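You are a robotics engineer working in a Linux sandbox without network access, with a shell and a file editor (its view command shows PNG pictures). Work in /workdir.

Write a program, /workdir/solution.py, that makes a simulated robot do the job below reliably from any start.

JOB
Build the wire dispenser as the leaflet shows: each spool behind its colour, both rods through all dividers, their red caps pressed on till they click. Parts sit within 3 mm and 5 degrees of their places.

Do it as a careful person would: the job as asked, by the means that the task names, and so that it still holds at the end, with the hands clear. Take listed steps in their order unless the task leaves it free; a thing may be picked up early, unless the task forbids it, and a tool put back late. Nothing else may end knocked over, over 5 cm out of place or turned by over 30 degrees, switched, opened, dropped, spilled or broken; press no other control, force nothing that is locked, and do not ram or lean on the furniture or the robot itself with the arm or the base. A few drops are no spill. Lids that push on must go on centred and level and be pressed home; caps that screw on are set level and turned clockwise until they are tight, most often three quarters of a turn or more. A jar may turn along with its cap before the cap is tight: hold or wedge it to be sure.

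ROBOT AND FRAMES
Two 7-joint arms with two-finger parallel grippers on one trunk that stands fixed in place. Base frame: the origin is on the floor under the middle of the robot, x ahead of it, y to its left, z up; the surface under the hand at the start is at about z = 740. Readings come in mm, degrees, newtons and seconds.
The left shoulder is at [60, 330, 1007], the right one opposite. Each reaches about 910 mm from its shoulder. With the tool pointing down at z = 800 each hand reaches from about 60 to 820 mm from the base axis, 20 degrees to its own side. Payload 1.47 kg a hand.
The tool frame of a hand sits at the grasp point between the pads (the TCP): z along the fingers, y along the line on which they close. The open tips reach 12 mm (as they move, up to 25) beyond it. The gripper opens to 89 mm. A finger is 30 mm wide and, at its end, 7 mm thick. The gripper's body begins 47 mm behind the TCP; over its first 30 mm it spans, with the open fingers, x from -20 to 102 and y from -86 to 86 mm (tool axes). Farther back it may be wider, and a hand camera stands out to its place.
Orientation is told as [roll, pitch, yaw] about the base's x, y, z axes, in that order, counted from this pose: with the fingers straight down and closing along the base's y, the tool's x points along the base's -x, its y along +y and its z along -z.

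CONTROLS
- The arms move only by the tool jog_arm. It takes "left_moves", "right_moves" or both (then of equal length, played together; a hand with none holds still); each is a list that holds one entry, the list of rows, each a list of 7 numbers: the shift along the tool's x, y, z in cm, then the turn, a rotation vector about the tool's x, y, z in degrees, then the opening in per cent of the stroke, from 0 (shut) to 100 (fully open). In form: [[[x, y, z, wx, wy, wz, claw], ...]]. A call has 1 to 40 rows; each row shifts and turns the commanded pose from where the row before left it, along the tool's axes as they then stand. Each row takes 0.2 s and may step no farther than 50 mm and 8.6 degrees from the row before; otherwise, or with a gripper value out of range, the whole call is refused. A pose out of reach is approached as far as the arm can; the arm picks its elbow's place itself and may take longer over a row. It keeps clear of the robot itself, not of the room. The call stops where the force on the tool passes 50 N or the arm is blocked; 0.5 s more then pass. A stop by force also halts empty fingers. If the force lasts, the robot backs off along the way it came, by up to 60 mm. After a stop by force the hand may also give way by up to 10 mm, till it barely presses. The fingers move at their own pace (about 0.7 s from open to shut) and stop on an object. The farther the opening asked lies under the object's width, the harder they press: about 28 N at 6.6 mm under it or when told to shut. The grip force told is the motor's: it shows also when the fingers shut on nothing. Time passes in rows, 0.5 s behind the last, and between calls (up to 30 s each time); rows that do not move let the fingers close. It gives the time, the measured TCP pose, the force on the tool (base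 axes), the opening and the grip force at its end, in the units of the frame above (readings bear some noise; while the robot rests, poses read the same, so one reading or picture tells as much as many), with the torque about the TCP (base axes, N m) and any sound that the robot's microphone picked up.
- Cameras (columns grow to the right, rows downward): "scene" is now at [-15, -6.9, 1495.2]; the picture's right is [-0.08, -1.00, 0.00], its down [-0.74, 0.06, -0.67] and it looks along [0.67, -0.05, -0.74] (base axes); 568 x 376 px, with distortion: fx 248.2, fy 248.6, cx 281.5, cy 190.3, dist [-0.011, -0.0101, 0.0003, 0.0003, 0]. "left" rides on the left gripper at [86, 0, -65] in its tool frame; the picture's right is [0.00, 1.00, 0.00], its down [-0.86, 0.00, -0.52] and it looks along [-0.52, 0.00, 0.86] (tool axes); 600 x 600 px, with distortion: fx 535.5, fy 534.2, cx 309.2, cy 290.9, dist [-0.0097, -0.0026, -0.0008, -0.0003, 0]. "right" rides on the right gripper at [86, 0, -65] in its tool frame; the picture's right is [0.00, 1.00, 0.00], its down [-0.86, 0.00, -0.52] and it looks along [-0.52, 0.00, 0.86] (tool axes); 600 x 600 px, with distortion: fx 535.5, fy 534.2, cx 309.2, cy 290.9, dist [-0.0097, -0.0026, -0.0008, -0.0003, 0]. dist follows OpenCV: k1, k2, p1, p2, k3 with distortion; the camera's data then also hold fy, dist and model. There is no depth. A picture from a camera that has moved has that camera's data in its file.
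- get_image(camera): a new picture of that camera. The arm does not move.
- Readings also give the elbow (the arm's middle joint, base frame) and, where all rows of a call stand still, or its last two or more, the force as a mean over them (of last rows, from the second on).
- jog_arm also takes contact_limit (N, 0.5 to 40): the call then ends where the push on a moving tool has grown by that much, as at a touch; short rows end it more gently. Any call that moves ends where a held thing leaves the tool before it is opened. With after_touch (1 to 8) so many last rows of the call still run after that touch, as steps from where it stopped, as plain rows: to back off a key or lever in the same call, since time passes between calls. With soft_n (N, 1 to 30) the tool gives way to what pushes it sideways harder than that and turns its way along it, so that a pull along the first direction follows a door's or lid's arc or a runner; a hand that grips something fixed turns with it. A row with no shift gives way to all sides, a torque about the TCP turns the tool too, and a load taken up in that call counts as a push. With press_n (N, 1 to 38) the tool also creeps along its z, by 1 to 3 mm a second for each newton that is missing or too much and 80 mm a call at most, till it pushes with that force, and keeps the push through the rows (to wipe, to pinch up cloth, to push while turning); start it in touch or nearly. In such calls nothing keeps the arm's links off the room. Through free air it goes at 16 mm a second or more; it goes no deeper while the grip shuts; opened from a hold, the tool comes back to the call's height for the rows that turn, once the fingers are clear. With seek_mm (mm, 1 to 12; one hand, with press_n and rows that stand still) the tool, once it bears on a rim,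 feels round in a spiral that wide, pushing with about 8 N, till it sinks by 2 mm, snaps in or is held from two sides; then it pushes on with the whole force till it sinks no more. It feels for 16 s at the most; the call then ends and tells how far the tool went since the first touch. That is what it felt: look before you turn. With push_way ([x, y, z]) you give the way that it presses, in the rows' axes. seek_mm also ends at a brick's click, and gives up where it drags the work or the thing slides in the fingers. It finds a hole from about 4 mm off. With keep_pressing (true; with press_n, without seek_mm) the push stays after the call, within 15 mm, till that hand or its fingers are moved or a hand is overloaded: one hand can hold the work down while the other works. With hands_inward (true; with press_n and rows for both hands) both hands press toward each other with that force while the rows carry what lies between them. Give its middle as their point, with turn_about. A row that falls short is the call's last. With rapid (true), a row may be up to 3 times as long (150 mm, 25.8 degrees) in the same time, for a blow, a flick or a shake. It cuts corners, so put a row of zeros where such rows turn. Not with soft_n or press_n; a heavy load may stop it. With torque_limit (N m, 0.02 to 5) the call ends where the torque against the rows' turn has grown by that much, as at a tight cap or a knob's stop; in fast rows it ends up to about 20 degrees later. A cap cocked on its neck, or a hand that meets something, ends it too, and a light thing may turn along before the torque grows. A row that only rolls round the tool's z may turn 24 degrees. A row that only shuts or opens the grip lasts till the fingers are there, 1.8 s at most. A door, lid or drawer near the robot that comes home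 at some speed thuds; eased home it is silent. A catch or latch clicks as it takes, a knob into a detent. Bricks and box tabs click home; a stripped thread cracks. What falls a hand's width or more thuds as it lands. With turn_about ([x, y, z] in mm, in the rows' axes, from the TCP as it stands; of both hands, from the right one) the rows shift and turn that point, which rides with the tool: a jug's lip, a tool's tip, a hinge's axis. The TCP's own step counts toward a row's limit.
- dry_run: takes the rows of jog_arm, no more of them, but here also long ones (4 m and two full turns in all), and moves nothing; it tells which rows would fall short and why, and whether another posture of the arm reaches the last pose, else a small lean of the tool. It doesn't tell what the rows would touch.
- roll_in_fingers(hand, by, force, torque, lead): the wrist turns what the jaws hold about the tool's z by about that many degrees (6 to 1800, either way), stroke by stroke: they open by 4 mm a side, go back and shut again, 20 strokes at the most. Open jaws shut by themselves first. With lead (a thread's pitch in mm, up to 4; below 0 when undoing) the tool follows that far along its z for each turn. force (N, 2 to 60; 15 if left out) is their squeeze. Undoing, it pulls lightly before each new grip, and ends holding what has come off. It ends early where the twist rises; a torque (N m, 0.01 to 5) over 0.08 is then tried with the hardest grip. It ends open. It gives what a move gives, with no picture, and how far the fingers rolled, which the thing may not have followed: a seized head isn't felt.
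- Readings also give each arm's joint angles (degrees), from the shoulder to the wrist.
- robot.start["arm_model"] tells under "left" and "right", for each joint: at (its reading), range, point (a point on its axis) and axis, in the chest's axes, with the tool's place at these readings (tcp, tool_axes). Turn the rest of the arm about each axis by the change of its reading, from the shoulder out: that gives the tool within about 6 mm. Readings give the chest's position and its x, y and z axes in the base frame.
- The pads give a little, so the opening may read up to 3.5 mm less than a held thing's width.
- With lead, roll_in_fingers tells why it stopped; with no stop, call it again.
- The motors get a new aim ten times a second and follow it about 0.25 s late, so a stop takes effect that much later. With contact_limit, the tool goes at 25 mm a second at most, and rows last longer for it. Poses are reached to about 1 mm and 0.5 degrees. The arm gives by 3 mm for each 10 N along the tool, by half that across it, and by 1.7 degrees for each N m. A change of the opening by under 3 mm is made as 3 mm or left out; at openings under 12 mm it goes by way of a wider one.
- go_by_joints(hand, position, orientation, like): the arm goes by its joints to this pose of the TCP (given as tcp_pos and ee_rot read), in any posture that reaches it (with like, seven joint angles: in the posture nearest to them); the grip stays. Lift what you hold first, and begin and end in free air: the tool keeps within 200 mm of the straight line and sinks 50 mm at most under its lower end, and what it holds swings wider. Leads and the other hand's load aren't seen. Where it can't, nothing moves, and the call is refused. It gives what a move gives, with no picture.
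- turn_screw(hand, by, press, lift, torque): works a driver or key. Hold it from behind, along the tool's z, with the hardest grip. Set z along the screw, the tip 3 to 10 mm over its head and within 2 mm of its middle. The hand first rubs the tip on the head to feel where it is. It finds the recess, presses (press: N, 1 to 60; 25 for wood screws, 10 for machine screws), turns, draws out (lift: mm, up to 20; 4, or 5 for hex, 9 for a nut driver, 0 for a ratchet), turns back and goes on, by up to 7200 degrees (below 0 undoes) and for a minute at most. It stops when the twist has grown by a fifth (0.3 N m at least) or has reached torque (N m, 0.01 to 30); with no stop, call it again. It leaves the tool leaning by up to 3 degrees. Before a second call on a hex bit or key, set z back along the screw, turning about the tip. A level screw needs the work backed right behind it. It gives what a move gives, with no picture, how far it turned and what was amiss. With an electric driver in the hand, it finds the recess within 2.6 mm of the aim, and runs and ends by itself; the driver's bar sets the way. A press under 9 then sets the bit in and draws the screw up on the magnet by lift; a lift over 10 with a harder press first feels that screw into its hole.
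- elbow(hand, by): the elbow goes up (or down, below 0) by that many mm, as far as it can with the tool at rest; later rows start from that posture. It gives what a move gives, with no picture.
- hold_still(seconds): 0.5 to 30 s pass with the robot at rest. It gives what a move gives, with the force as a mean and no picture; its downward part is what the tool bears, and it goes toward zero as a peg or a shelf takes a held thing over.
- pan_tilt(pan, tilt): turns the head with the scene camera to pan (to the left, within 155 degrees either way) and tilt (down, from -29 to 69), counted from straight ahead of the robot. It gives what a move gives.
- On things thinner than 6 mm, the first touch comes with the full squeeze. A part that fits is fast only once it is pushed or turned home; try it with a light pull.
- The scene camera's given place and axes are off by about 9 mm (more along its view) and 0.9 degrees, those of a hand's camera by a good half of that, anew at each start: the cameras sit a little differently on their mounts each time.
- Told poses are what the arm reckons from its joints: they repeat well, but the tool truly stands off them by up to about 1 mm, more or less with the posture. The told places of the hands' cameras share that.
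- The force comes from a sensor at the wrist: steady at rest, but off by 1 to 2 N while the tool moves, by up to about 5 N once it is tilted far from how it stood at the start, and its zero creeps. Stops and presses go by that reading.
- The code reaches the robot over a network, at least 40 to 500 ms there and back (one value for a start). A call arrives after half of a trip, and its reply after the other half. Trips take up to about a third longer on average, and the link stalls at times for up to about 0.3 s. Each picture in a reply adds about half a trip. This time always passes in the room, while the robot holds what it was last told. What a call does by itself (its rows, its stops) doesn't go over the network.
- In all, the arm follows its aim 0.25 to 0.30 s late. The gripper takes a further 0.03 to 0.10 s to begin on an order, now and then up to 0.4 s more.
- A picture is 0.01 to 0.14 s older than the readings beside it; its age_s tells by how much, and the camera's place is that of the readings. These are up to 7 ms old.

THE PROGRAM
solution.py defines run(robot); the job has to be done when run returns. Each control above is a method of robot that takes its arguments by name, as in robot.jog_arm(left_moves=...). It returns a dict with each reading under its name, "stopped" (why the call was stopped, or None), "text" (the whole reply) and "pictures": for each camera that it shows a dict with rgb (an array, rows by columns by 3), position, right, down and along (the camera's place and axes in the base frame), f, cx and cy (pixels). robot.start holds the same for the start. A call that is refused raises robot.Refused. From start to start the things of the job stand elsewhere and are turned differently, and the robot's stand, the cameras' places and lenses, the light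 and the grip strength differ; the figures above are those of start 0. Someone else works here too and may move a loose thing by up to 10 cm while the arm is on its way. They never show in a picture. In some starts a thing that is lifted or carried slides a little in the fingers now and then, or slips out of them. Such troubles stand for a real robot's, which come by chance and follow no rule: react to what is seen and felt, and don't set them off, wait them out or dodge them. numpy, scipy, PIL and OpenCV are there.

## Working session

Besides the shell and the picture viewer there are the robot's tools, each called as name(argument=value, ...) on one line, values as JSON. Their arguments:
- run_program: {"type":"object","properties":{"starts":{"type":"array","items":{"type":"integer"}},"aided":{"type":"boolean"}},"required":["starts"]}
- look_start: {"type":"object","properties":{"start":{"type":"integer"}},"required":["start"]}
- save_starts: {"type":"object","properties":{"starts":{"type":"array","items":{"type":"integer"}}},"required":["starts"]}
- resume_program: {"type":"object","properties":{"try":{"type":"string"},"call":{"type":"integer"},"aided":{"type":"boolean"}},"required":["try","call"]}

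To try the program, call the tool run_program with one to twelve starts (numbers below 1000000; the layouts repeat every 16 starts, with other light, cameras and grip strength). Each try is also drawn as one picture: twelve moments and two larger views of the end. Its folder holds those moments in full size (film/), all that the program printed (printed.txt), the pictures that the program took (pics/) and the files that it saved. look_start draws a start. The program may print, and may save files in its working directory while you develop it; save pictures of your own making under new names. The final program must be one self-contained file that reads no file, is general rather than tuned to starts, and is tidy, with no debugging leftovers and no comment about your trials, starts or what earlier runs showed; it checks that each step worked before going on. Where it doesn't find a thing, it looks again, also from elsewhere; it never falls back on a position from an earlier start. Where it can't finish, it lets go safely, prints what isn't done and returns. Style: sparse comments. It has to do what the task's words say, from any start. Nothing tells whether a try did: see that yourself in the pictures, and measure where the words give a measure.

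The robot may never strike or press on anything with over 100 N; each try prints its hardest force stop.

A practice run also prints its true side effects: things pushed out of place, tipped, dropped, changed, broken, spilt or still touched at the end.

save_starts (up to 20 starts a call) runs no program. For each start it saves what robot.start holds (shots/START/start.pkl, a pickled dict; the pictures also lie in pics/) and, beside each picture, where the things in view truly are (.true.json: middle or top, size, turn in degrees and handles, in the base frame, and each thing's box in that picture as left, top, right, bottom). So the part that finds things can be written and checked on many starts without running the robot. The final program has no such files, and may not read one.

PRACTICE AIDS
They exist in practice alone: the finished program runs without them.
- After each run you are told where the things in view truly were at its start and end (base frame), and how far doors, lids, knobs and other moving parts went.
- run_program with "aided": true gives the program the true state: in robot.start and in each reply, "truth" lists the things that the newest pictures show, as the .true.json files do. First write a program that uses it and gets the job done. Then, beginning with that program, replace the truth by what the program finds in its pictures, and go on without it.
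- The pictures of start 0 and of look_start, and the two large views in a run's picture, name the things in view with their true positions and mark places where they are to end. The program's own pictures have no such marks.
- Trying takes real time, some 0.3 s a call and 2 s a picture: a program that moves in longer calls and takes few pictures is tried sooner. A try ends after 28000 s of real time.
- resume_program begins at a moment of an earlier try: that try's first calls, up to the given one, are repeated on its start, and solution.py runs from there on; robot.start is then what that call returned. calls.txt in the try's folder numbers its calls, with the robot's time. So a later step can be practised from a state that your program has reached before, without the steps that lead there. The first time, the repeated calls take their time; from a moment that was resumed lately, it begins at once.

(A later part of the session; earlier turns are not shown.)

```bash
cd /workdir && cat src/10_geom.py src/20_shapes.py src/30_view.py
```

```text
"""Builds the wire dispenser: dividers, spools, rods, caps. Lengths in mm, angles in degrees."""
import collections
import contextlib
import itertools

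import cv2
import numpy as np
from scipy.optimize import least_squares, linear_sum_assignment
from scipy.spatial.transform import Rotation

TABLE_Z = 740.0
BASE_H = 22.0
SLOT_DEPTH = 14.0
PITCH = 35.0
SLOTS = [(2.5 - i) * PITCH for i in range(6)]
BAYS = [(2 - i) * PITCH for i in range(5)]
DIVIDER_H = 82.0
TOP = DIVIDER_H - SLOT_DEPTH
HOLE_X, HOLE_Z = 23.0, TOP - 11.0
AXLE_Z = TOP - 38.0
OUTER = SLOTS[0] + 4.0
SHAFT, HEAD = 197.0, 15.0
CAP_L, BORE = 17.0, 11.5
END_PLAY = 0.8
STROKE = 88.8
UPPER_ARM_L, FOREARM_L, WRIST_L, HAND_L = 298.0, 351.0, 76.0, 247.0
ELBOW_OUT = {'left': 350.0, 'right': 500.0}
HUES = {'red': 0.0, 'yellow': 46.0, 'green': 150.0, 'blue': 216.0}
COLOURS = [*HUES, 'black']


class Trouble(Exception):
    pass


class BaseLost(Trouble):
    pass


class OutOfReach(Trouble):
    pass


class Slipped(Trouble):
    def __init__(self, arm):
        super().__init__(f'a part slipped out of the {arm.name} hand')
        self.arm = arm


# ---------------------------------------------------------------- poses (4 x 4)

def frame(p=(0, 0, 0), R=np.eye(3)):
    T = np.eye(4)
    T[:3, :3], T[:3, 3] = R, p
    return T


def shift(x=0.0, y=0.0, z=0.0):
    return frame((x, y, z))


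def turn(x=0.0, y=0.0, z=0.0):
    return frame(R=Rotation.from_rotvec([x, y, z], degrees=True).as_matrix())


def nudge(v):
    return shift(*v[:3]) @ turn(*v[3:6])


def jolted(pose, offsets):
    """The pose nudged by each of many offsets."""
    out = np.tile(np.eye(4), (len(offsets), 1, 1))
    out[:, :3, 3], out[:, :3, :3] = offsets[:, :3], Rotation.from_rotvec(offsets[:, 3:], degrees=True).as_matrix()
    return pose @ out


def offset(T):
    return np.r_[T[:3, 3], Rotation.from_matrix(T[:3, :3]).as_rotvec(degrees=True)]


def inv(T):
    return frame(-T[:3, :3].T @ T[:3, 3], T[:3, :3].T)


def apply(T, P):
    return np.asarray(P, float) @ T[:3, :3].T + T[:3, 3]


def heading(T):
    return np.degrees(np.arctan2(T[1, 0] - T[0, 1], T[0, 0] + T[1, 1]))


def level(T):
    return shift(*T[:3, 3]) @ turn(z=heading(T))


def wrap(angle, period=360.0):
    return (angle + period / 2) % period - period / 2


def unit(v):
    return v / np.maximum(np.linalg.norm(v, axis=-1, keepdims=True), 1e-9)


def apart(A, B):
    return np.linalg.norm(A[:3, 3] - B[:3, 3])


DOWN = frame(R=np.diag([-1.0, 1.0, -1.0]))


def tool(yaw, lean=0.0):
    """Fingers down at this yaw, then swung toward the camera's side by lean."""
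    return turn(z=yaw) @ DOWN @ turn(y=lean)


def tip_reach(opening):
    return 25.0 - 13.0 * (opening / STROKE) ** 2.6


def pinch(point, yaw, lean, opening):
    """The tool pose that puts the fingertips at this point."""
    return shift(*point) @ tool(yaw, lean) @ shift(z=-tip_reach(opening))


def off_vertical(axis):
    return np.degrees(np.arccos(np.clip(axis[2], -1, 1)))


# ---------------------------------------------------------------- edge models of the parts

class Shape:
    """Edge points with their tangents and the normals of the two faces that meet there."""

    def __init__(self, boxes, shiny=False):
        self.boxes, self.shiny = boxes, shiny
        self.rows, self.tubes = np.zeros((0, 4, 3)), []
        lo, hi = np.min(boxes, (0, 1)), np.max(boxes, (0, 1))
        self.middle, self.radius = (lo + hi) / 2, max(hi - lo) / 2

    def line(self, a, b, n1, n2, gap=4.0):
        a, b = np.array(a, float), np.array(b, float)
        length = np.linalg.norm(b - a)
        count = max(3, int(length / gap))
        end = min(2.0, 0.3 * length) / length
        self.add([(a + (b - a) * t, unit(b - a), n1, n2) for t in np.linspace(end, 1 - end, count)])

    def outline(self, corners, normal, side=1.0, gap=4.0):
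        corners = np.array(corners, float)
        for a, b in zip(corners, np.roll(corners, -1, 0)):
            wall = unit(np.cross(b - a, normal)) * side if side else normal
            self.line(a, b, normal, wall, gap)

    def rim(self, centre, radius, facing, side=1.0, count=32):
        face = np.array([0.0, facing, 0.0])
        for a in np.arange(count) * 2 * np.pi / count:
            out = np.array([np.cos(a), 0.0, np.sin(a)])
            self.add([(centre + radius * out, (-out[2], 0, out[0]), face, out * side if side else face)])

    def tube(self, radius, y0, y1, gap=4.0):
        self.tubes += [(radius, y) for y in np.linspace(y0, y1, max(2, int(abs(y1 - y0) / gap)))]

    def add(self, rows):
        self.rows = np.concatenate([self.rows, np.array(rows, float)])

    def seen_from(self, eye):
        P, T, N1, N2 = self.rows.transpose(1, 0, 2)
        sight = unit(eye - P)
        a, b = (sight * N1).sum(1), (sight * N2).sum(1)
        # A crease beside a face seen at a grazing angle blurs into that face's far edge.
        keep = (np.maximum(a, b) > 0.12) & ~((np.minimum(a, b) > 0.0) & (np.minimum(a, b) < 0.15))
        P, T = P[keep], T[keep]
        if self.tubes:
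            radius, y = np.array(self.tubes).T
            spread = np.arccos(np.minimum(radius / max(np.hypot(eye[0], eye[2]), 1e-6), 1.0))
            for way in (-1, 1):
                a = np.arctan2(eye[2], eye[0]) + way * spread
                P = np.vstack([P, np.c_[radius * np.cos(a), y, radius * np.sin(a)]])
                T = np.vstack([T, np.tile([0.0, 1.0, 0.0], (len(y), 1))])
        return P, T

    def lowest(self, pose):
        return apply(pose, self.rows[:, 0])[:, 2].min()

    def solid(self, pose, grow=1.0):
        return [(pose, np.array(lo) - grow, np.array(hi) + grow) for lo, hi in self.boxes]


class Group:
    """Several parts as one model; those that are not outlined only hide the others."""
    shiny = False

    def __init__(self, parts, outlined):
        self.parts, self.outlined = parts, outlined

    def seen_from(self, eye):
        points, tangents = [], []
        for i, (shape, pose) in enumerate(self.parts):
            if shape in self.outlined:
                P, T = shape.seen_from(apply(inv(pose), eye))
                P = apply(pose, P)
                keep = ~hidden(eye, P, solids_of(self.parts[:i] + self.parts[i + 1:]))
                points.append(P[keep])
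                tangents.append(T[keep] @ pose[:3, :3].T)
        return np.vstack(points), np.vstack(tangents)


def solids_of(parts, within=np.eye(4)):
    return [solid for shape, pose in parts for solid in shape.solid(within @ pose)]


def rectangle(x0, x1, y0, y1):
    return [(x0, y0, 0), (x1, y0, 0), (x1, y1, 0), (x0, y1, 0)]


def base_shape():
    """Origin in the middle of the top; the colour tags lie along the -x edge."""
    s, up = Shape([((-58, -108, -BASE_H), (58, 108, 0))]), (0, 0, 1)
    s.outline(rectangle(-57.85, 57.85, -107.6, 107.6), up, 0, 5.0)
    for y in SLOTS:
        s.outline(rectangle(-42.45, 42.45, y - 4.42, y + 4.42), up, 0, 8.0)
    for y in BAYS:
        s.line((-46, y - 12, 0.2), (-46, y + 12, 0.2), up, up)
        for side in (-12, 12):
            s.line((-58, y + side, 0.2), (-46, y + side, 0.2), up, up)
    return s


def divider_shape():
    """Origin in the middle of the foot; y runs through the sheet."""
    s = Shape([((-42, -4, 0), (42, 4, DIVIDER_H))])
    half = [(41.9, 0), (41.9, 75.8), (35, 82), (9, 82), (4.5, 74), (4.5, 40)]
    ring = half + [(-x, z) for x, z in half[::-1]]
    for facing in (-1, 1):
        s.outline([(x, 3.95 * facing, z) for x, z in ring], (0, facing, 0), -facing, 3.0)
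        for x in (-HOLE_X, HOLE_X):
            s.rim(np.array([x, 4.0 * facing, DIVIDER_H - 11]), 3.8, facing, 0, 12)
    ring = np.array([(x, 0, z) for x, z in ring], float)
    walls = unit(np.cross(np.roll(ring, -1, 0) - ring, (0, -1, 0)))
    for i, corner in enumerate(ring):
        s.line(corner - (0, 4, 0), corner + (0, 4, 0), walls[i - 1], walls[i], 2.0)
    return s


def spool_shape():
    """Origin in the middle; y is the axis."""
    s = Shape([((-25, -12.5, -25), (25, 12.5, 25))])
    for facing in (-1, 1):
        s.rim(np.array([0, 12.5 * facing, 0]), 25.0, facing, count=56)
        s.rim(np.array([0, 12.5 * facing, 0]), 17.5, facing, 0, 24)
        s.tube(25.0, 10.8 * facing, 11.8 * facing)
        s.tube(4.0, 15.3 * facing, 16.3 * facing)
    s.tube(22.3, -7, 7, 2.5)
    return s


def rod_shape():
    """Origin at the head's shoulder; y runs to the tip."""
    s = Shape([((-3, 0, -3), (3, SHAFT, 3)), ((-8, -HEAD, -8), (8, 0, 8))], shiny=True)
    s.tube(3.0, 3, SHAFT - 4, 3.0)
    s.tube(8.0, -HEAD + 2, -2, 2.0)
    s.rim(np.zeros(3), 8.0, 1, count=24)
    s.rim(np.array([0, -HEAD, 0]), 7.6, -1, count=24)
    s.rim(np.array([0, SHAFT, 0]), 1.4, 1, count=8)
    return s


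def head_shape(y, radius, facing):
    """A rod's head with one of its two rims."""
    s = Shape([((-8, -HEAD, -8), (8, 0, 8))])
    s.tube(8.0, -HEAD + 2, -2, 1.5)
    s.rim(np.array([0, y, 0]), radius, facing, count=40)
    return s


def cap_shape():
    """Origin in the middle; the bore opens toward -y."""
    s = Shape([((-8, -CAP_L / 2, -8), (8, CAP_L / 2, 8))])
    s.tube(7.95, -7, 6.5, 1.5)
    s.rim(np.array([0, -CAP_L / 2, 0]), 7.9, -1, count=36)
    s.rim(np.array([0, CAP_L / 2 - 0.3, 0]), 7.5, 1, count=36)
    s.rim(np.array([0, -CAP_L / 2, 0]), 3.3, -1, 0, 16)
    return s


BASE, DIVIDER, SPOOL, ROD, CAP = base_shape(), divider_shape(), spool_shape(), rod_shape(), cap_shape()
ROD_HEAD, ROD_SHOULDER = head_shape(-HEAD, 7.6, -1), head_shape(0, 8.0, 1)


def hand_solid(pose, opening):
    o, tip = opening / 2, tip_reach(opening)
    boxes = [((-35, -90, -160), (35, 90, -40))]
    for lo, hi in (((-16, o - 0.5, tip - 20), (16, o + 8.5, tip + 1)), ((-17, o - 0.5, -45), (17, o + 24, tip - 17))):
        boxes += [(lo, hi), ((lo[0], -hi[1], lo[2]), (hi[0], -lo[1], hi[2]))]
    return [(pose, np.array(lo, float), np.array(hi, float)) for lo, hi in boxes]


def hand_points(opening):
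    """Points all through a hand, its camera and its wrist, in the tool's frame."""
    o, tip, points = opening / 2, tip_reach(opening), []
    for lo, hi, gap in (((-15, o, tip - 14), (15, o + 7, tip), 7), ((-16, o + 2, -45), (16, o + 22, tip - 18), 9),
                        ((-20, 0, -80), (20, 86, -47), 10), ((20, 0, -100), (102, 36, -47), 10),
                        ((-42, 0, -330), (42, 42, -100), 21)):
        points += itertools.product(*(np.linspace(a, b, int((b - a) / gap) + 2) for a, b in zip(lo, hi)))
    return np.vstack([points, np.multiply(points, (1, -1, 1))])


def within(P, solids, grow):
    out = np.zeros(len(P), bool)
    for pose, lo, hi in solids:
        Q = apply(inv(pose), P)
        out |= ((Q > lo - grow) & (Q < hi + grow)).all(1)
    return out


def hidden(eye, P, solids):
    out = np.zeros(len(P), bool)
    for pose, lo, hi in solids:
        back = inv(pose)
        start = apply(back, eye)
        way = apply(back, P) - start
        way[np.abs(way) < 1e-9] = 1e-9
        a, b = (lo - start) / way, (hi - start) / way
        enter, leave = np.minimum(a, b).max(1), np.maximum(a, b).min(1)
        out |= (enter < leave) & (enter < 1) & (leave > 0)
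    return out


# ---------------------------------------------------------------- pictures

class View:
    """A picture with its camera's pose and the solids known to stand in it, all in one frame."""

    def __init__(self, picture, mount=np.eye(4), gains=np.ones(3), solids=()):
        u, _, vt = np.linalg.svd(np.array([picture[k] for k in ('right', 'down', 'along')], float).T)
        self.told = frame(picture['position'], u @ vt)
        self.pose = self.told @ mount
        self.focal = np.array([picture['f'], picture.get('fy', picture['f'])], float)
        self.centre = np.array([picture['cx'], picture['cy']], float)
        self.dist = np.array(picture.get('dist', np.zeros(5)), float)
        self.solids = list(solids)
        rgb = cv2.GaussianBlur(np.asarray(picture['rgb'], np.float32), (0, 0), 0.8) * np.float32(gains)
        self.rgb = rgb * np.float32(70.0 / max(rgb.mean(), 1.0))
        self.size = np.array(rgb.shape[1::-1])
        self.hsv = cv2.cvtColor(cv2.GaussianBlur(self.rgb, (0, 0), 0.9), cv2.COLOR_RGB2HSV)
        # Highlights on steel leave the tint alone, so shiny parts are outlined in it.
        self.tint = 2.5 * (self.rgb - 0.92 * self.rgb.mean(2, keepdims=True))
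        self.gradients = {}

    @property
    def eye(self):
        return self.pose[:3, 3]

    def move_by(self, T):
        self.pose = T @ self.pose
        self.solids = [(T @ pose, lo, hi) for pose, lo, hi in self.solids]

    def project(self, P):
        q = (np.asarray(P, float) - self.eye) @ self.pose[:3, :3]
        depth = np.maximum(q[..., 2], 1.0)
        x, y = np.clip(q[..., 0] / depth, -1.6, 1.6), np.clip(q[..., 1] / depth, -1.6, 1.6)
        k1, k2, p1, p2, k3 = self.dist
        r2 = x * x + y * y
        g = 1 + r2 * (k1 + r2 * (k2 + r2 * k3))
        bent = np.stack([x * g + 2 * p1 * x * y + p2 * (r2 + 2 * x * x),
                         y * g + p1 * (r2 + 2 * y * y) + 2 * p2 * x * y], -1)
        return bent * self.focal + self.centre

    def on_level(self, uv, z):
        K = np.array([[self.focal[0], 0, self.centre[0]], [0, self.focal[1], self.centre[1]], [0, 0, 1]])
        flat = cv2.undistortPoints(np.array(uv, float).reshape(-1, 1, 2), K, self.dist)[:, 0]
        ray = np.c_[flat, np.ones(len(flat))] @ self.pose[:3, :3].T
        return self.eye + ray * ((z - self.eye[2]) / np.minimum(ray[:, 2], -0.05))[:, None]

    def inside(self, uv, margin=0):
        return ((uv >= margin) & (uv <= self.size - 1 - margin)).all(-1)

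    def shows(self, P, solids=(), margin=4):
        return self.inside(self.project(P), margin) & ~hidden(self.eye, P, self.solids + list(solids))

    def colour_at(self, P):
        return sample(self.rgb, self.project(P))

    def slopes(self, blur, shiny):
        if (blur, shiny) not in self.gradients:
            soft = cv2.GaussianBlur(self.tint / 80 if shiny else np.log(self.rgb + 12), (0, 0), blur)
            self.gradients[blur, shiny] = [cv2.Sobel(soft, -1, *d) * blur / 8 for d in ((1, 0), (0, 1))]
        return self.gradients[blur, shiny]

    def plan(self, z, step):
        """The picture as a map of the level z: the points, their colours, and which of them are seen."""
        rim = self.on_level(np.array([(0, 0), (0, 1), (1, 0), (1, 1)]) * (self.size - 1), z)[:, :2]
        lo, hi = np.maximum(rim.min(0), self.eye[:2] - 450), np.minimum(rim.max(0), self.eye[:2] + 450)
        x, y = np.meshgrid(np.arange(lo[0], hi[0], step), np.arange(lo[1], hi[1], step))
        P = np.stack([x, y, np.full_like(x, z)], -1)
        return P, self.colour_at(P), self.shows(P.reshape(-1, 3), margin=1).reshape(x.shape)


def sample(image, uv):
    uv = np.asarray(uv, np.float32)
    flat = uv.reshape(-1, 2)
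    padded = np.resize(flat, (len(flat) // 1000 + 1, 1000, 2))
    out = cv2.remap(image, padded, None, cv2.INTER_LINEAR, borderMode=cv2.BORDER_REPLICATE)
    return out.reshape(-1, *image.shape[2:])[:len(flat)].reshape(*uv.shape[:-1], *image.shape[2:])


def visible_edges(shape, view, pose, solids):
    P, T = shape.seen_from(apply(inv(pose), view.eye))
    keep = view.shows(apply(pose, P), solids, margin=6)
    return P[keep], T[keep]


def find_edges(shape, view, pose, P, T, reach):
    """For each model point, the best colour step within reach pixels across its edge."""
    uv = view.project(apply(pose, P))
    along = unit(view.project(apply(pose, P + 0.3 * T)) - uv)
    across = np.c_[-along[:, 1], along[:, 0]]
    s = np.arange(-reach - 1, reach + 1.01, 0.5)
    grid = uv[:, None] + s[:, None] * across[:, None]
    image = view.tint if shape.shiny else view.rgb
    profile = np.mean([sample(image, grid + k * along[:, None]) for k in (-2, -1, 0, 1, 2)], 0)
    step = np.linalg.norm(profile[:, 2:] - profile[:, :-2], axis=2)
    floor = 0.035 * np.linalg.norm(profile[:, 2:-2], axis=2) + (3.0 if shape.shiny else 1.5)
    a, b, c, s = step[:, :-2], step[:, 1:-1], step[:, 2:], s[2:-2]
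    merit = np.where((b >= a) & (b >= c) & (b > floor), np.sqrt(b) * np.exp(-0.7 * (s / reach) ** 2), 0)
    i = np.arange(len(P)), merit.argmax(1)
    at = s[i[1]] + 0.25 * (a[i] - c[i]) / np.minimum(a[i] - 2 * b[i] + c[i], -1e-6)
    return uv + at[:, None] * across, across, merit[i] > 0, at


def misfit(view, pose, P, uv, across):
    return ((view.project(apply(pose, P)) - uv) * across).sum(1)


def match(shape, view, pose, solids, reach):
    P, T = visible_edges(shape, view, pose, solids)
    if not len(P):
        return P, np.zeros((0, 2)), np.zeros((0, 2))
    uv, across, found, _ = find_edges(shape, view, pose, P, T, reach)
    return P[found], uv[found], across[found]


def support(shape, views, pose, solids=()):
    """The share of the model's visible edge points that lie on an edge in the pictures."""
    hits = []
    for view in views:
        P, T = visible_edges(shape, view, pose, solids)
        if len(P):
            _, _, found, at = find_edges(shape, view, pose, P, T, 3)
            hits += list(found & (np.abs(at) < (1.9 if shape.shiny else 1.3)))
    return np.sum(hits) / max(len(hits), 20)


def solve(residuals, x, prior, scale):
    """Gauss-Newton with Cauchy weights; prior is the spread allowed to each unknown."""
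    for _ in range(4):
        r = residuals(x)
        J = np.stack([(residuals(x + 1e-3 * e) - r) / 1e-3 for e in np.eye(len(x))], 1)
        w = 1 / (1 + (r / scale) ** 2) / max(scale, 1.0) ** 2 if scale else np.ones(len(r))
        x = x - np.linalg.solve(J.T @ (J * w[:, None]) + np.diag(prior ** -2.0), J.T @ (w * r) + x / prior ** 2)
    return x


def fit(shape, views, pose, prior, solids=(), reaches=(8, 5, 3, 2)):
    x, prior = np.zeros(6), np.array(prior, float)
    for reach in reaches:
        pairs = [(view, match(shape, view, pose @ nudge(x), solids, reach)) for view in views]

        def residuals(x):
            at = pose @ nudge(x)
            return np.concatenate([misfit(view, at, *m) for view, m in pairs])

        x = solve(residuals, x, prior, max(0.6, reach / 4))
    pose = pose @ nudge(x)
    return pose, support(shape, views, pose, solids)


def edge_strength(gx, gy, c, s, floor):
    """From -1 to 1: how plainly the slopes gx, gy show an edge that runs along (c, s)."""
    across, along = np.linalg.norm(gy * c - gx * s, axis=-1), np.linalg.norm(gx * c + gy * s, axis=-1)
    return (across - along) / (across + along + floor)


def outline_score(shape, view, trials, P, T, blur):
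    gx, gy = view.slopes(blur, shape.shiny)
    uv, ahead = (view.project(np.einsum('nij,mj->nmi', trials[:, :3, :3], Q) + trials[:, None, :3, 3])
                 for Q in (P, P + T))
    along = unit(ahead - uv)
    return (view.inside(uv) * edge_strength(sample(gx, uv), sample(gy, uv), along[..., :1], along[..., 1:], 0.12)).mean(1)


def vote(shape, views, pose, trials, solids=(), blur=2.0):
    """How well the outline lies on edges at each of the trial poses near pose."""
    total = np.zeros(len(trials))
    for view in views:
        P, T = visible_edges(shape, view, pose, solids)
        if len(P) >= 8:
            pick = np.linspace(0, len(P) - 1, min(len(P), 110)).astype(int)
            total += outline_score(shape, view, trials, P[pick], T[pick], blur)
    return total


def search(shape, views, pose, spans, prior, solids=(), keep=4):
    """Tries a grid of offsets (half span, step) about pose and fits the best few."""
    axes = [np.arange(-span, span + 1e-6, step) if span else [0.0] for span, step in spans]
    grid = np.array(list(itertools.product(*axes)))
    trials = jolted(pose, grid)
    score, steps, fits = vote(shape, views, pose, trials, solids), np.array([s for _, s in spans]), []
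    for _ in range(keep):
        best = score.argmax()
        fits.append(fit(shape, views, trials[best], prior, solids, (6, 4, 3, 2)))
        score[(np.abs(grid - grid[best]) < 1.5 * steps + 1e-6).all(1)] = -np.inf
    return max(fits, key=lambda f: f[1])
```

```bash
cd /workdir && cat src/40_find.py src/45_stray.py
```

```text
# ---------------------------------------------------------------- finding things

def traits(rgb):
    """Blueness and greyness, which hardly depend on the light."""
    log = np.log(rgb + 4)
    blue = log[..., 2] - log[..., 0]
    return blue, log.mean(-1)


def spot_base(view, top_z, loaded):
    """Candidate poses of the base, by matching its plan against the picture's."""
    step = 2.0
    P, rgb, seen = view.plan(top_z, step)
    blue, light = traits(rgb)
    table = np.median(np.sort(blue[seen])[seen.sum() // 2:])
    plain = np.clip((table - blue) / 0.45, 0, 1)
    bright = np.clip((light - np.median(light[seen]) + 0.35) / 0.35, 0, 1)
    tinted = np.clip((np.ptp(np.log(rgb + 4), axis=-1) - 0.75) / 0.4, 0, 1)
    grey = np.where(seen, 2 * plain * bright * (1 - tinted) - 1, 0).astype(np.float32)
    half = 70
    grey = cv2.copyMakeBorder(grey, half, half, half, half, cv2.BORDER_CONSTANT)
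    u, v = np.meshgrid(*[np.arange(-half, half + 1) * step] * 2)
    found = []
    for yaw in range(-180, 180, 4):
        c, s = np.cos(np.radians(yaw)), np.sin(np.radians(yaw))
        x, y = c * u + s * v, c * v - s * u
        plate = (abs(x) < 58) & (abs(y) < 108)
        middle = (abs(x) < 42) & (abs(y) < OUTER)
        tags = plate & (x < -46) & (abs(y) < 82) & (abs(wrap(y, PITCH)) < 12)
        slots = middle & (abs(wrap(y + PITCH / 2, PITCH)) < 4.4)
        around = (abs(x) < 68) & (abs(y) < 118) & ~plate
        margin = plate & ~tags & ~middle
        pattern = margin / margin.sum() - 0.6 * around / around.sum() - 0.4 * tags / tags.sum()
        if not loaded:
            pattern += 0.5 * (middle & ~slots) / (middle & ~slots).sum() - 0.5 * slots / slots.sum()
        score = cv2.matchTemplate(grey, pattern.astype(np.float32), cv2.TM_CCORR)
        at = np.unravel_index(score.argmax(), score.shape)
        found.append((score[at] / (2 if loaded else 3), shift(*P[at]) @ turn(z=yaw)))
    found.sort(key=lambda f: -f[0])
    return [pose for score, pose in found[:3] if score > 0.35]


def base_in(view, top_z, load=()):
    model = Group([(BASE, np.eye(4)), *load], (BASE,))
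    prior = (10, 10, 1.0 if load else 10, 0.5, 0.5, 4)
    # Until a camera is calibrated, the base may show well above or below its true level.
    for rise in (0,) if load else (0, 12, -12, 24, -24):
        fits = [fit(model, [view], pose, prior, (), (10, 6, 3, 2)) for pose in spot_base(view, top_z + rise, bool(load))]
        pose, share = max(fits, key=lambda f: f[1], default=(None, 0))
        if share > (0.8 if load else 0.7):
            return pose
    return None


def calibrate(views, poses):
    """The camera's true seat on the hand and the base's pose, from the base as found in each view."""
    pairs = [match(BASE, view, pose, (), 2) for view, pose in zip(views, poses)]
    mount, base = inv(views[0].told) @ views[0].pose, level(poses[0])
    prior = np.r_[7, 7, 10, 0.7, 0.7, 0.7, 20, 20, 20, 0.1, 0.1, 5, [0.35, 0.35, 0.35, 0.08, 0.08, 0.08] * len(views)]

    def residuals(x):
        out = []
        for view, pair, wobble in zip(views, pairs, x[12:].reshape(-1, 6)):
            view.pose = view.told @ mount @ nudge(x[:6])
            out.append(misfit(view, base @ nudge(x[6:12]) @ nudge(wobble), *pair))
        return np.concatenate(out)

    x = solve(residuals, solve(residuals, np.zeros(len(prior)), prior, None), prior, 0.8)
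    if np.median(np.abs(residuals(x))) > 0.7 or np.abs(x[12:] / prior[12:]).max() > 6:
        return None
    return mount @ nudge(x[:6]), level(base @ nudge(x[6:12]))


def white_gains(view, base):
    P = apply(base, [(x, y, 0) for x in range(-36, 37, 8) for y in BAYS])
    grey = np.median(view.colour_at(P[view.shows(P)]), 0)
    return grey.mean() / grey


def colour_costs(rgb, white):
    """How unlike each of the five colours a sample is."""
    hue, saturation, value = cv2.cvtColor(np.float32([[rgb]]), cv2.COLOR_RGB2HSV)[0, 0]
    chroma = saturation * value / white
    pale = max(0.0, 1 - chroma / 0.16)
    return [abs(wrap(hue - h)) / 40 + 2 * pale for h in HUES.values()] + [chroma / 0.12 + max(0, value / white - 0.55)]


def tag_colours(view, base):
    """The colour of each bay, from left to right."""
    white = np.median(view.colour_at(apply(base, [(-40, y, 0) for y in BAYS])))
    tags = [np.median(view.colour_at(apply(base, [(x, y + d, 0) for x in (-55, -52, -49) for d in (-7, 0, 7)])), 0)
            for y in BAYS]
    costs = np.array([colour_costs(rgb, white) for rgb in tags])
    return [COLOURS[i] for i in linear_sum_assignment(costs)[1]]


def wire_colour(view, pose):
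    eye = apply(inv(pose), view.eye)
    angles = np.arctan2(eye[2], eye[0]) + np.linspace(-0.7, 0.7, 9)

    def band(radius, ys):
        return view.colour_at(apply(pose, [(radius * np.cos(a), y, radius * np.sin(a)) for a in angles for y in ys]))

    white = np.percentile(band(25, (-11.3, 11.3)).min(1), 65)
    wire = np.median(band(22.3, (-4, -2, 0, 2, 4)), 0)
    costs = colour_costs(wire, white)
    return COLOURS[int(np.argmin(costs))] if min(costs) < 1.2 and white > 1.25 * wire.min() else None


def colour_classes(view):
    hue, saturation, value = cv2.split(view.hsv)
    table = (abs(wrap(hue - 212)) < 22) & (saturation > 0.2)
    level_v, level_s = (np.median(c[table]) if table.any() else np.median(c) for c in (value, saturation))
    return {
        'red': (abs(wrap(hue)) < 14) & (saturation > 0.4) & (value > 0.35 * level_v),
        'yellow': (abs(hue - 47) < 9) & (saturation > 0.62) & (value > 0.3 * level_v),
        'green': (abs(hue - 150) < 22) & (saturation > 0.45) & (value > 0.25 * level_v),
        'blue': (abs(hue - 218) < 14) & (saturation > min(level_s + 0.14, 0.72)) & (value > 0.3 * level_v),
        'black': (value < 0.42 * level_v) & (saturation * value < 0.1 * level_v),
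        'grey': (saturation < 0.55 * level_s) & (value < 0.85 * level_v) | (saturation * value < 0.09 * level_v),
        'plywood': (hue > 32.5) & (hue < 58) & (saturation > 0.17),
        'paper': (saturation < 0.16) & (value > 0.85 * level_v),
        'table': table & (saturation > 0.55 * level_s),
    }


def masks(view, solids=()):
    """The leaflet, and the colour classes outside it and the known solids."""
    classes = colour_classes(view)
    u, v = np.meshgrid(*(np.arange(0, n, 4) for n in view.size))
    ground = view.on_level(np.c_[u.ravel(), v.ravel()], TABLE_Z)
    free = cv2.resize(np.uint8(~hidden(view.eye, ground, [*view.solids, *solids])).reshape(u.shape), tuple(view.size))
    paper, leaflet = classes['paper'] * free, np.zeros_like(free)
    paper = cv2.morphologyEx(cv2.morphologyEx(paper, cv2.MORPH_CLOSE, np.ones((5, 5))), cv2.MORPH_OPEN, np.ones((5, 5)))
    for outline in cv2.findContours(paper, cv2.RETR_EXTERNAL, cv2.CHAIN_APPROX_SIMPLE)[0]:
        if cv2.contourArea(outline) > 4000 and not view.inside(outline[:, 0], 2).all():
            cv2.fillConvexPoly(leaflet, cv2.convexHull(outline), 1)
    return {'leaflet': leaflet > 0, **{name: mask & (free > leaflet) for name, mask in classes.items()}}


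def blobs(view, mask, z, least, most, thin=4.0):
    """Middles, at the level z, of the mask's patches whose area in mm2 lies in a range."""
    scale = (view.eye[2] - z) / view.focal[0]
    size = max(2, int(round(thin / scale)))
    mask = cv2.morphologyEx(np.uint8(mask), cv2.MORPH_CLOSE, np.ones((3, 3)))
    mask = cv2.morphologyEx(mask, cv2.MORPH_OPEN, cv2.getStructuringElement(cv2.MORPH_ELLIPSE, (size, size)))
    _, _, stats, middles = cv2.connectedComponentsWithStats(mask)
    out = []
    for area, uv in zip(stats[1:, cv2.CC_STAT_AREA], middles[1:]):
        P = view.on_level(uv, z)[0]
        if least < area * (((P - view.eye) @ view.pose[:3, 2]) / view.focal[0]) ** 2 < most:
            out.append(P)
    return out


def any_heading(shape, view, P, headings, spans, prior, keep=3):
    """Like search, for a thing of unknown heading near the point P."""
    grid = np.array(list(itertools.product(*[np.arange(-s, s + 1e-6, d) for s, d in spans])))
    best = []
    for yaw in headings:
        pose = shift(*P) @ turn(z=yaw)
        trials = np.tile(pose, (len(grid), 1, 1))
        trials[:, :3, 3] = apply(pose, grid)
        score = vote(shape, [view], pose, trials)
        best.append((score.max(), trials[score.argmax()]))
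    best.sort(key=lambda b: -b[0])
    return max((fit(shape, [view], pose, prior) for _, pose in best[:keep]), key=lambda f: f[1])


def distinct(found, gap):
    out = []
    for item in sorted(found, key=lambda f: -f[1]):
        if all(apart(item[0], other[0]) > gap for other in out):
            out.append(item)
    return out


def upright_dividers(view, table_z):
    wood, step, found = masks(view)['plywood'], 1.5, []
    P, rgb, seen = view.plan(table_z + 86, step)
    warm = (sample(np.float32(wood), view.project(P)) * seen).astype(np.float32)
    soft = cv2.GaussianBlur(np.log(rgb + 12), (0, 0), 0.7)
    gx, gy = (cv2.Sobel(soft, -1, *d) / 8 for d in ((1, 0), (0, 1)))
    u, v = np.meshgrid(*[np.arange(-30, 31) * step] * 2)
    best, heads = np.zeros(warm.shape), np.zeros(warm.shape)
    for yaw in range(-90, 90, 3):
        c, s = np.cos(np.radians(yaw)), np.sin(np.radians(yaw))
        x, y = c * u + s * v, c * v - s * u
        ears = (abs(x) > 7) & (abs(x) < 40)
        edge = np.float32(seen * edge_strength(gx, gy, c, s, 0.04))
        sides = [ears * np.clip(1 - abs(y - side) / step, 0, 1) for side in (-4, 4)]
        ends = np.clip(1 - abs(abs(x) - 41) / 3, 0, 1) * (abs(y) < 3.5)
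        crown = ears * (abs(y) < 3.0) * 1.0
        a, b, tips, filled = (cv2.filter2D(image, -1, np.float32(k / k.sum()))
                              for image, k in ((edge, sides[0]), (edge, sides[1]), (-edge, ends), (warm, crown)))
        score = (0.5 * (a + b) + np.minimum(a, b) + 0.5 * tips) * (filled > 0.85)
        heads[score > best], best = yaw, np.maximum(best, score)
    for _ in range(14):
        at = np.unravel_index(best.argmax(), best.shape)
        if best[at] < 0.45:
            break
        pose = shift(*P[at][:2], table_z + 4) @ turn(z=heads[at])
        near = apply(inv(pose), P)
        best[(abs(near[..., 0]) < 50) & (abs(near[..., 1]) < 7)] = 0
        found.append(upright_divider([view], pose, 9))
    return distinct([f for f in found if f[1] > 0.62], 20)


def lower_part(pose):
    """What its neighbours and the rack may hide of a standing divider."""
    top = apply(pose, DIVIDER.rows[:, 0]).max(0)
    return [(shift(*top), np.array([-250, -250, -150.0]), np.array([250, 250, -26.0]))] if abs(pose[2, 1]) < 0.7 else []


def upright_divider(views, pose, span):
    return search(DIVIDER, views, pose, [(span, 3), (span / 2, 1.5), (3 * len(views), 3), (0, 1), (0, 1), (3, 3)],
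                  (5, 3, 3, 0.4, 0.4, 2), lower_part(pose), keep=2)


def rolling_spools(view, table_z):
    """Spools that stand on their rims, as (pose, support, colour)."""
    classes, found = masks(view), []
    for colour in COLOURS:
        for P in blobs(view, classes[colour], table_z + 46, 330, 1700, 8):
            sight = unit(P - view.eye)
            P = P + sight * (table_z + 29 - P[2]) / sight[2]
            pose, share = any_heading(SPOOL, view, P, range(-90, 90, 10), [(6, 3), (8, 2), (0, 1)], (5, 5, 3, 1, 0.01, 6))
            if share > 0.55 and wire_colour(view, pose) == colour:
                found.append((pose, share, colour))
    return distinct(found, 20)


def rolling_spool(views, pose, span):
    return search(SPOOL, views, pose, [(span, 2), (span, 1), (0, 1), (0, 1), (0, 1), (3, 3)], (4, 4, 4, 1.5, 0.01, 3), keep=2)


def lying_rods(view, table_z):
    classes, found = masks(view), []
    for P in (P for name in ('grey', 'black') for P in blobs(view, classes[name], table_z + 20, 90, 520, 9)):
        yaws = np.arange(-180, 180, 1.0)
        trials = [shift(*P) @ turn(z=yaw) @ shift(x, HEAD / 2, 0) for yaw in yaws for x in (-3, -1.5, 0, 1.5, 3)]
        sides = np.array([(x, y, 0) for x in (-3, 3) for y in np.arange(8, SHAFT - 5, 6.0)])
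        score = outline_score(ROD, view, np.array(trials), sides, np.tile([0, 1.0, 0], (len(sides), 1)), 1.2)
        if score.max() > 0.2:
            pose, share = lying_rod([view], trials[score.argmax()], 6)
            if share > 0.6 and steel(view, pose):
                found.append((pose, share))
    return distinct(found, 10)


def steel(view, pose):
    """Whether a grey shaft and a black head lie at this pose."""
    shaft, head = (apply(pose, [(0, y, 0) for y in ys]) for ys in (np.arange(8, SHAFT - 5, 5.0), (-11, -7.5, -4)))
    shaft = view.colour_at(shaft[view.shows(shaft)])
    if len(shaft) < 10:
        return False
    grey = np.mean(np.ptp(shaft, axis=1) < 0.35 * shaft.max(1)) > 0.7
    return grey and (not view.shows(head).all() or np.median(view.colour_at(head)) < 0.7 * np.median(shaft))


def lying_rod(views, pose, span):
    """One view tells little of the rod's height; with more, it is sought along the first one's line of sight."""
    stereo, sight = len(views) > 1, unit(apply(pose, (0, 40, 0)) - views[0].eye)
    if stereo:
        trials = np.array([shift(*(depth * sight)) @ pose for depth in range(-24, 25)])
        pose = trials[vote(ROD, views, pose, trials).argmax()]
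    return search(ROD, views, pose, [(span, 1), (span, 2), (4 * stereo, 2), (0, 1), (0, 1), (1, 0.5)],
                  (3, 3, 6 if stereo else 0.2, 1.0 if stereo else 0.3, 0.01, 2), keep=2)


def lying_caps(view, table_z):
    found = []
    for P in blobs(view, masks(view)['red'], table_z + 16, 130, 480, 6):
        pose, share = any_heading(CAP, view, P, range(-90, 90, 10), [(2, 1), (2, 1), (0, 1)], (3, 3, 6, 2, 0.01, 8))
        if share > 0.6:
            found.append((pose, share))
    return distinct(found, 10)


def lying_cap(views, pose, span):
    return search(CAP, views, pose, [(span, 1.5), (span, 1.5), (3, 1.5), (0, 1), (0, 1), (0, 1)], (3, 3, 4, 3, 0.01, 4), keep=2)


def bore_shows(view, pose):
    """Whether the cap's end that faces the camera has a dark hole."""
    y = np.sign(apply(inv(pose), view.eye)[1]) * CAP_L / 2
    hole, ring = (np.median(view.colour_at(apply(pose, [(r * np.cos(a), y, r * np.sin(a)) for a in range(12)]))[:, 0])
                  for r in (1.5, 5.5))
    log('  bore', round(hole / ring, 2)) #dbg
    return hole < 0.72 * ring


def attitudes(tilts, gap, spins=(0,)):
    """Orientations whose y axis is so far off the vertical, in all directions."""
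    return [turn(z=way) @ turn(x=90 - tilt) @ turn(y=spin) for tilt in tilts for spin in spins
            for way in np.linspace(0, 360, int(360 * np.sin(np.radians(tilt)) / gap) + 1, endpoint=False)]


def tumbled(shape, view, mask, ways, table_z):
    """Rough poses of parts that lie any way round where the mask is set."""
    step, level_z, pad = 1.5, table_z + 8, 200
    P, rgb, seen = view.plan(level_z, step)
    fill = np.float32(sample(np.float32(mask), view.project(P)) * seen)
    soft = cv2.GaussianBlur(np.log(rgb + 12), (0, 0), min(1.6, shape.radius / 10))
    gx, gy = (cv2.Sobel(soft, -1, *d) / 5 for d in ((1, 0), (0, 1)))
    layers = [seen * edge_strength(gx, gy, np.cos(a), np.sin(a), 0.12) for a in np.arange(16) * np.pi / 16]
    layers = np.pad(np.float32([*layers, fill]), ((0, 0), (pad, pad), (pad, pad)))
    stride = 2 if shape.radius > 20 else 1
    rows, columns = stride * np.array(np.nonzero(cv2.dilate(fill, np.ones((9, 9)))[::stride, ::stride] > 0.5))
    if not len(rows):
        return
    seeds, flat = np.ravel_multi_index((0, rows + pad, columns + pad), layers.shape), layers.ravel()
    best, winners = np.zeros(len(seeds)), np.zeros((len(seeds), 4, 4))
    for way, rise in itertools.product(ways, (5, 40, 85)):
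        pose = way @ shift(*-shape.middle)
        pose[:3, 3] += (*view.eye[:2], table_z + rise - shape.lowest(pose))
        Q, T = shape.seen_from(apply(inv(pose), view.eye))
        pick = np.linspace(0, len(Q) - 1, 40).astype(int)
        spots = apply(pose, [Q[pick], Q[pick] + T[pick], 0.7 * Q[pick] + 0.3 * shape.middle]) - view.eye
        spots = spots[..., :2] / spots[..., 2:] * (level_z - view.eye[2]) / step
        dx, dy = (spots[1] - spots[0]).T
        layer = np.round(np.arctan2(dy, dx) * 16 / np.pi).astype(int) % 16
        edges, inner = np.round(spots[[0, 2]]).astype(int) @ (1, layers.shape[2])
        score = flat[seeds + (edges + layer * layers[0].size)[:, None]].mean(0)
        score *= flat[seeds + (inner[::4] + 16 * layers[0].size)[:, None]].mean(0)
        winners[score > best], best = pose, np.maximum(best, score)
    for _ in range(22):
        i = best.argmax()
        if best[i] < 0.2:
            return
        pose, ray = winners[i].copy(), P[rows[i], columns[i]] - view.eye
        pose[:2, 3] += ray[:2] / ray[2] * (apply(pose, shape.middle)[2] - view.eye[2])
        best[np.hypot(rows - rows[i], columns - columns[i]) * step < 0.45 * shape.radius] = 0
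        yield settle(shape, [view], pose, (), (3, 2))[0]


def settle(shape, views, pose, solids, spreads=(4, 4, 3, 2, 1.5)):
    """Refines a rough pose in all six ways; its depth along the first view may be far off."""
    random, scale = np.random.default_rng(0), np.repeat([1, np.degrees(1 / shape.radius)], 3)
    centre, solids = shift(*shape.middle), [*solids, *(lower_part(pose) if shape is DIVIDER else ())]
    best = fit(shape, views, pose, 5 * scale, solids, (5, 4, 3, 2))
    for spread in spreads:
        offsets = random.normal(size=(500, 6)) * spread * scale * np.repeat([0.5, 1.5], 3)
        trials = jolted(pose @ centre, offsets) @ inv(centre)
        trials[:, :3, 3] += unit(apply(pose, shape.middle) - views[0].eye) * random.normal(size=(500, 1)) * 3 * spread
        trials[0] = pose
        pose = trials[vote(shape, views, pose, trials, solids, min(spread, max(1.5, shape.radius / 8))).argmax()]
    return max(best, fit(shape, views, pose, 5 * scale, solids, (5, 4, 3, 2)), key=lambda f: f[1])


def confirmed(shape, views, guesses, solids, table_z):
    """Those of the guesses that all views agree on, refined."""
    found = []
    for pose in guesses:
        pose, share = settle(shape, views, pose, solids)
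        shown = sum(len(visible_edges(shape, view, pose, solids)[0]) >= 25 for view in views) > 1
        log('   guess', round(share, 2), apply(pose, shape.middle).round(), 'tilt', np.degrees(np.arccos(abs(pose[2, 1]))).round(), 'low', round(shape.lowest(pose) - table_z, 1)) #dbg
        if shown and share > 0.62 and shape.lowest(pose) > table_z - 4 and (shape is not ROD or steel(views[0], pose)):
            found.append((pose @ shift(*shape.middle), share))
    return [pose @ shift(*-shape.middle) for pose, _ in distinct(found, min(20, shape.radius))]
```

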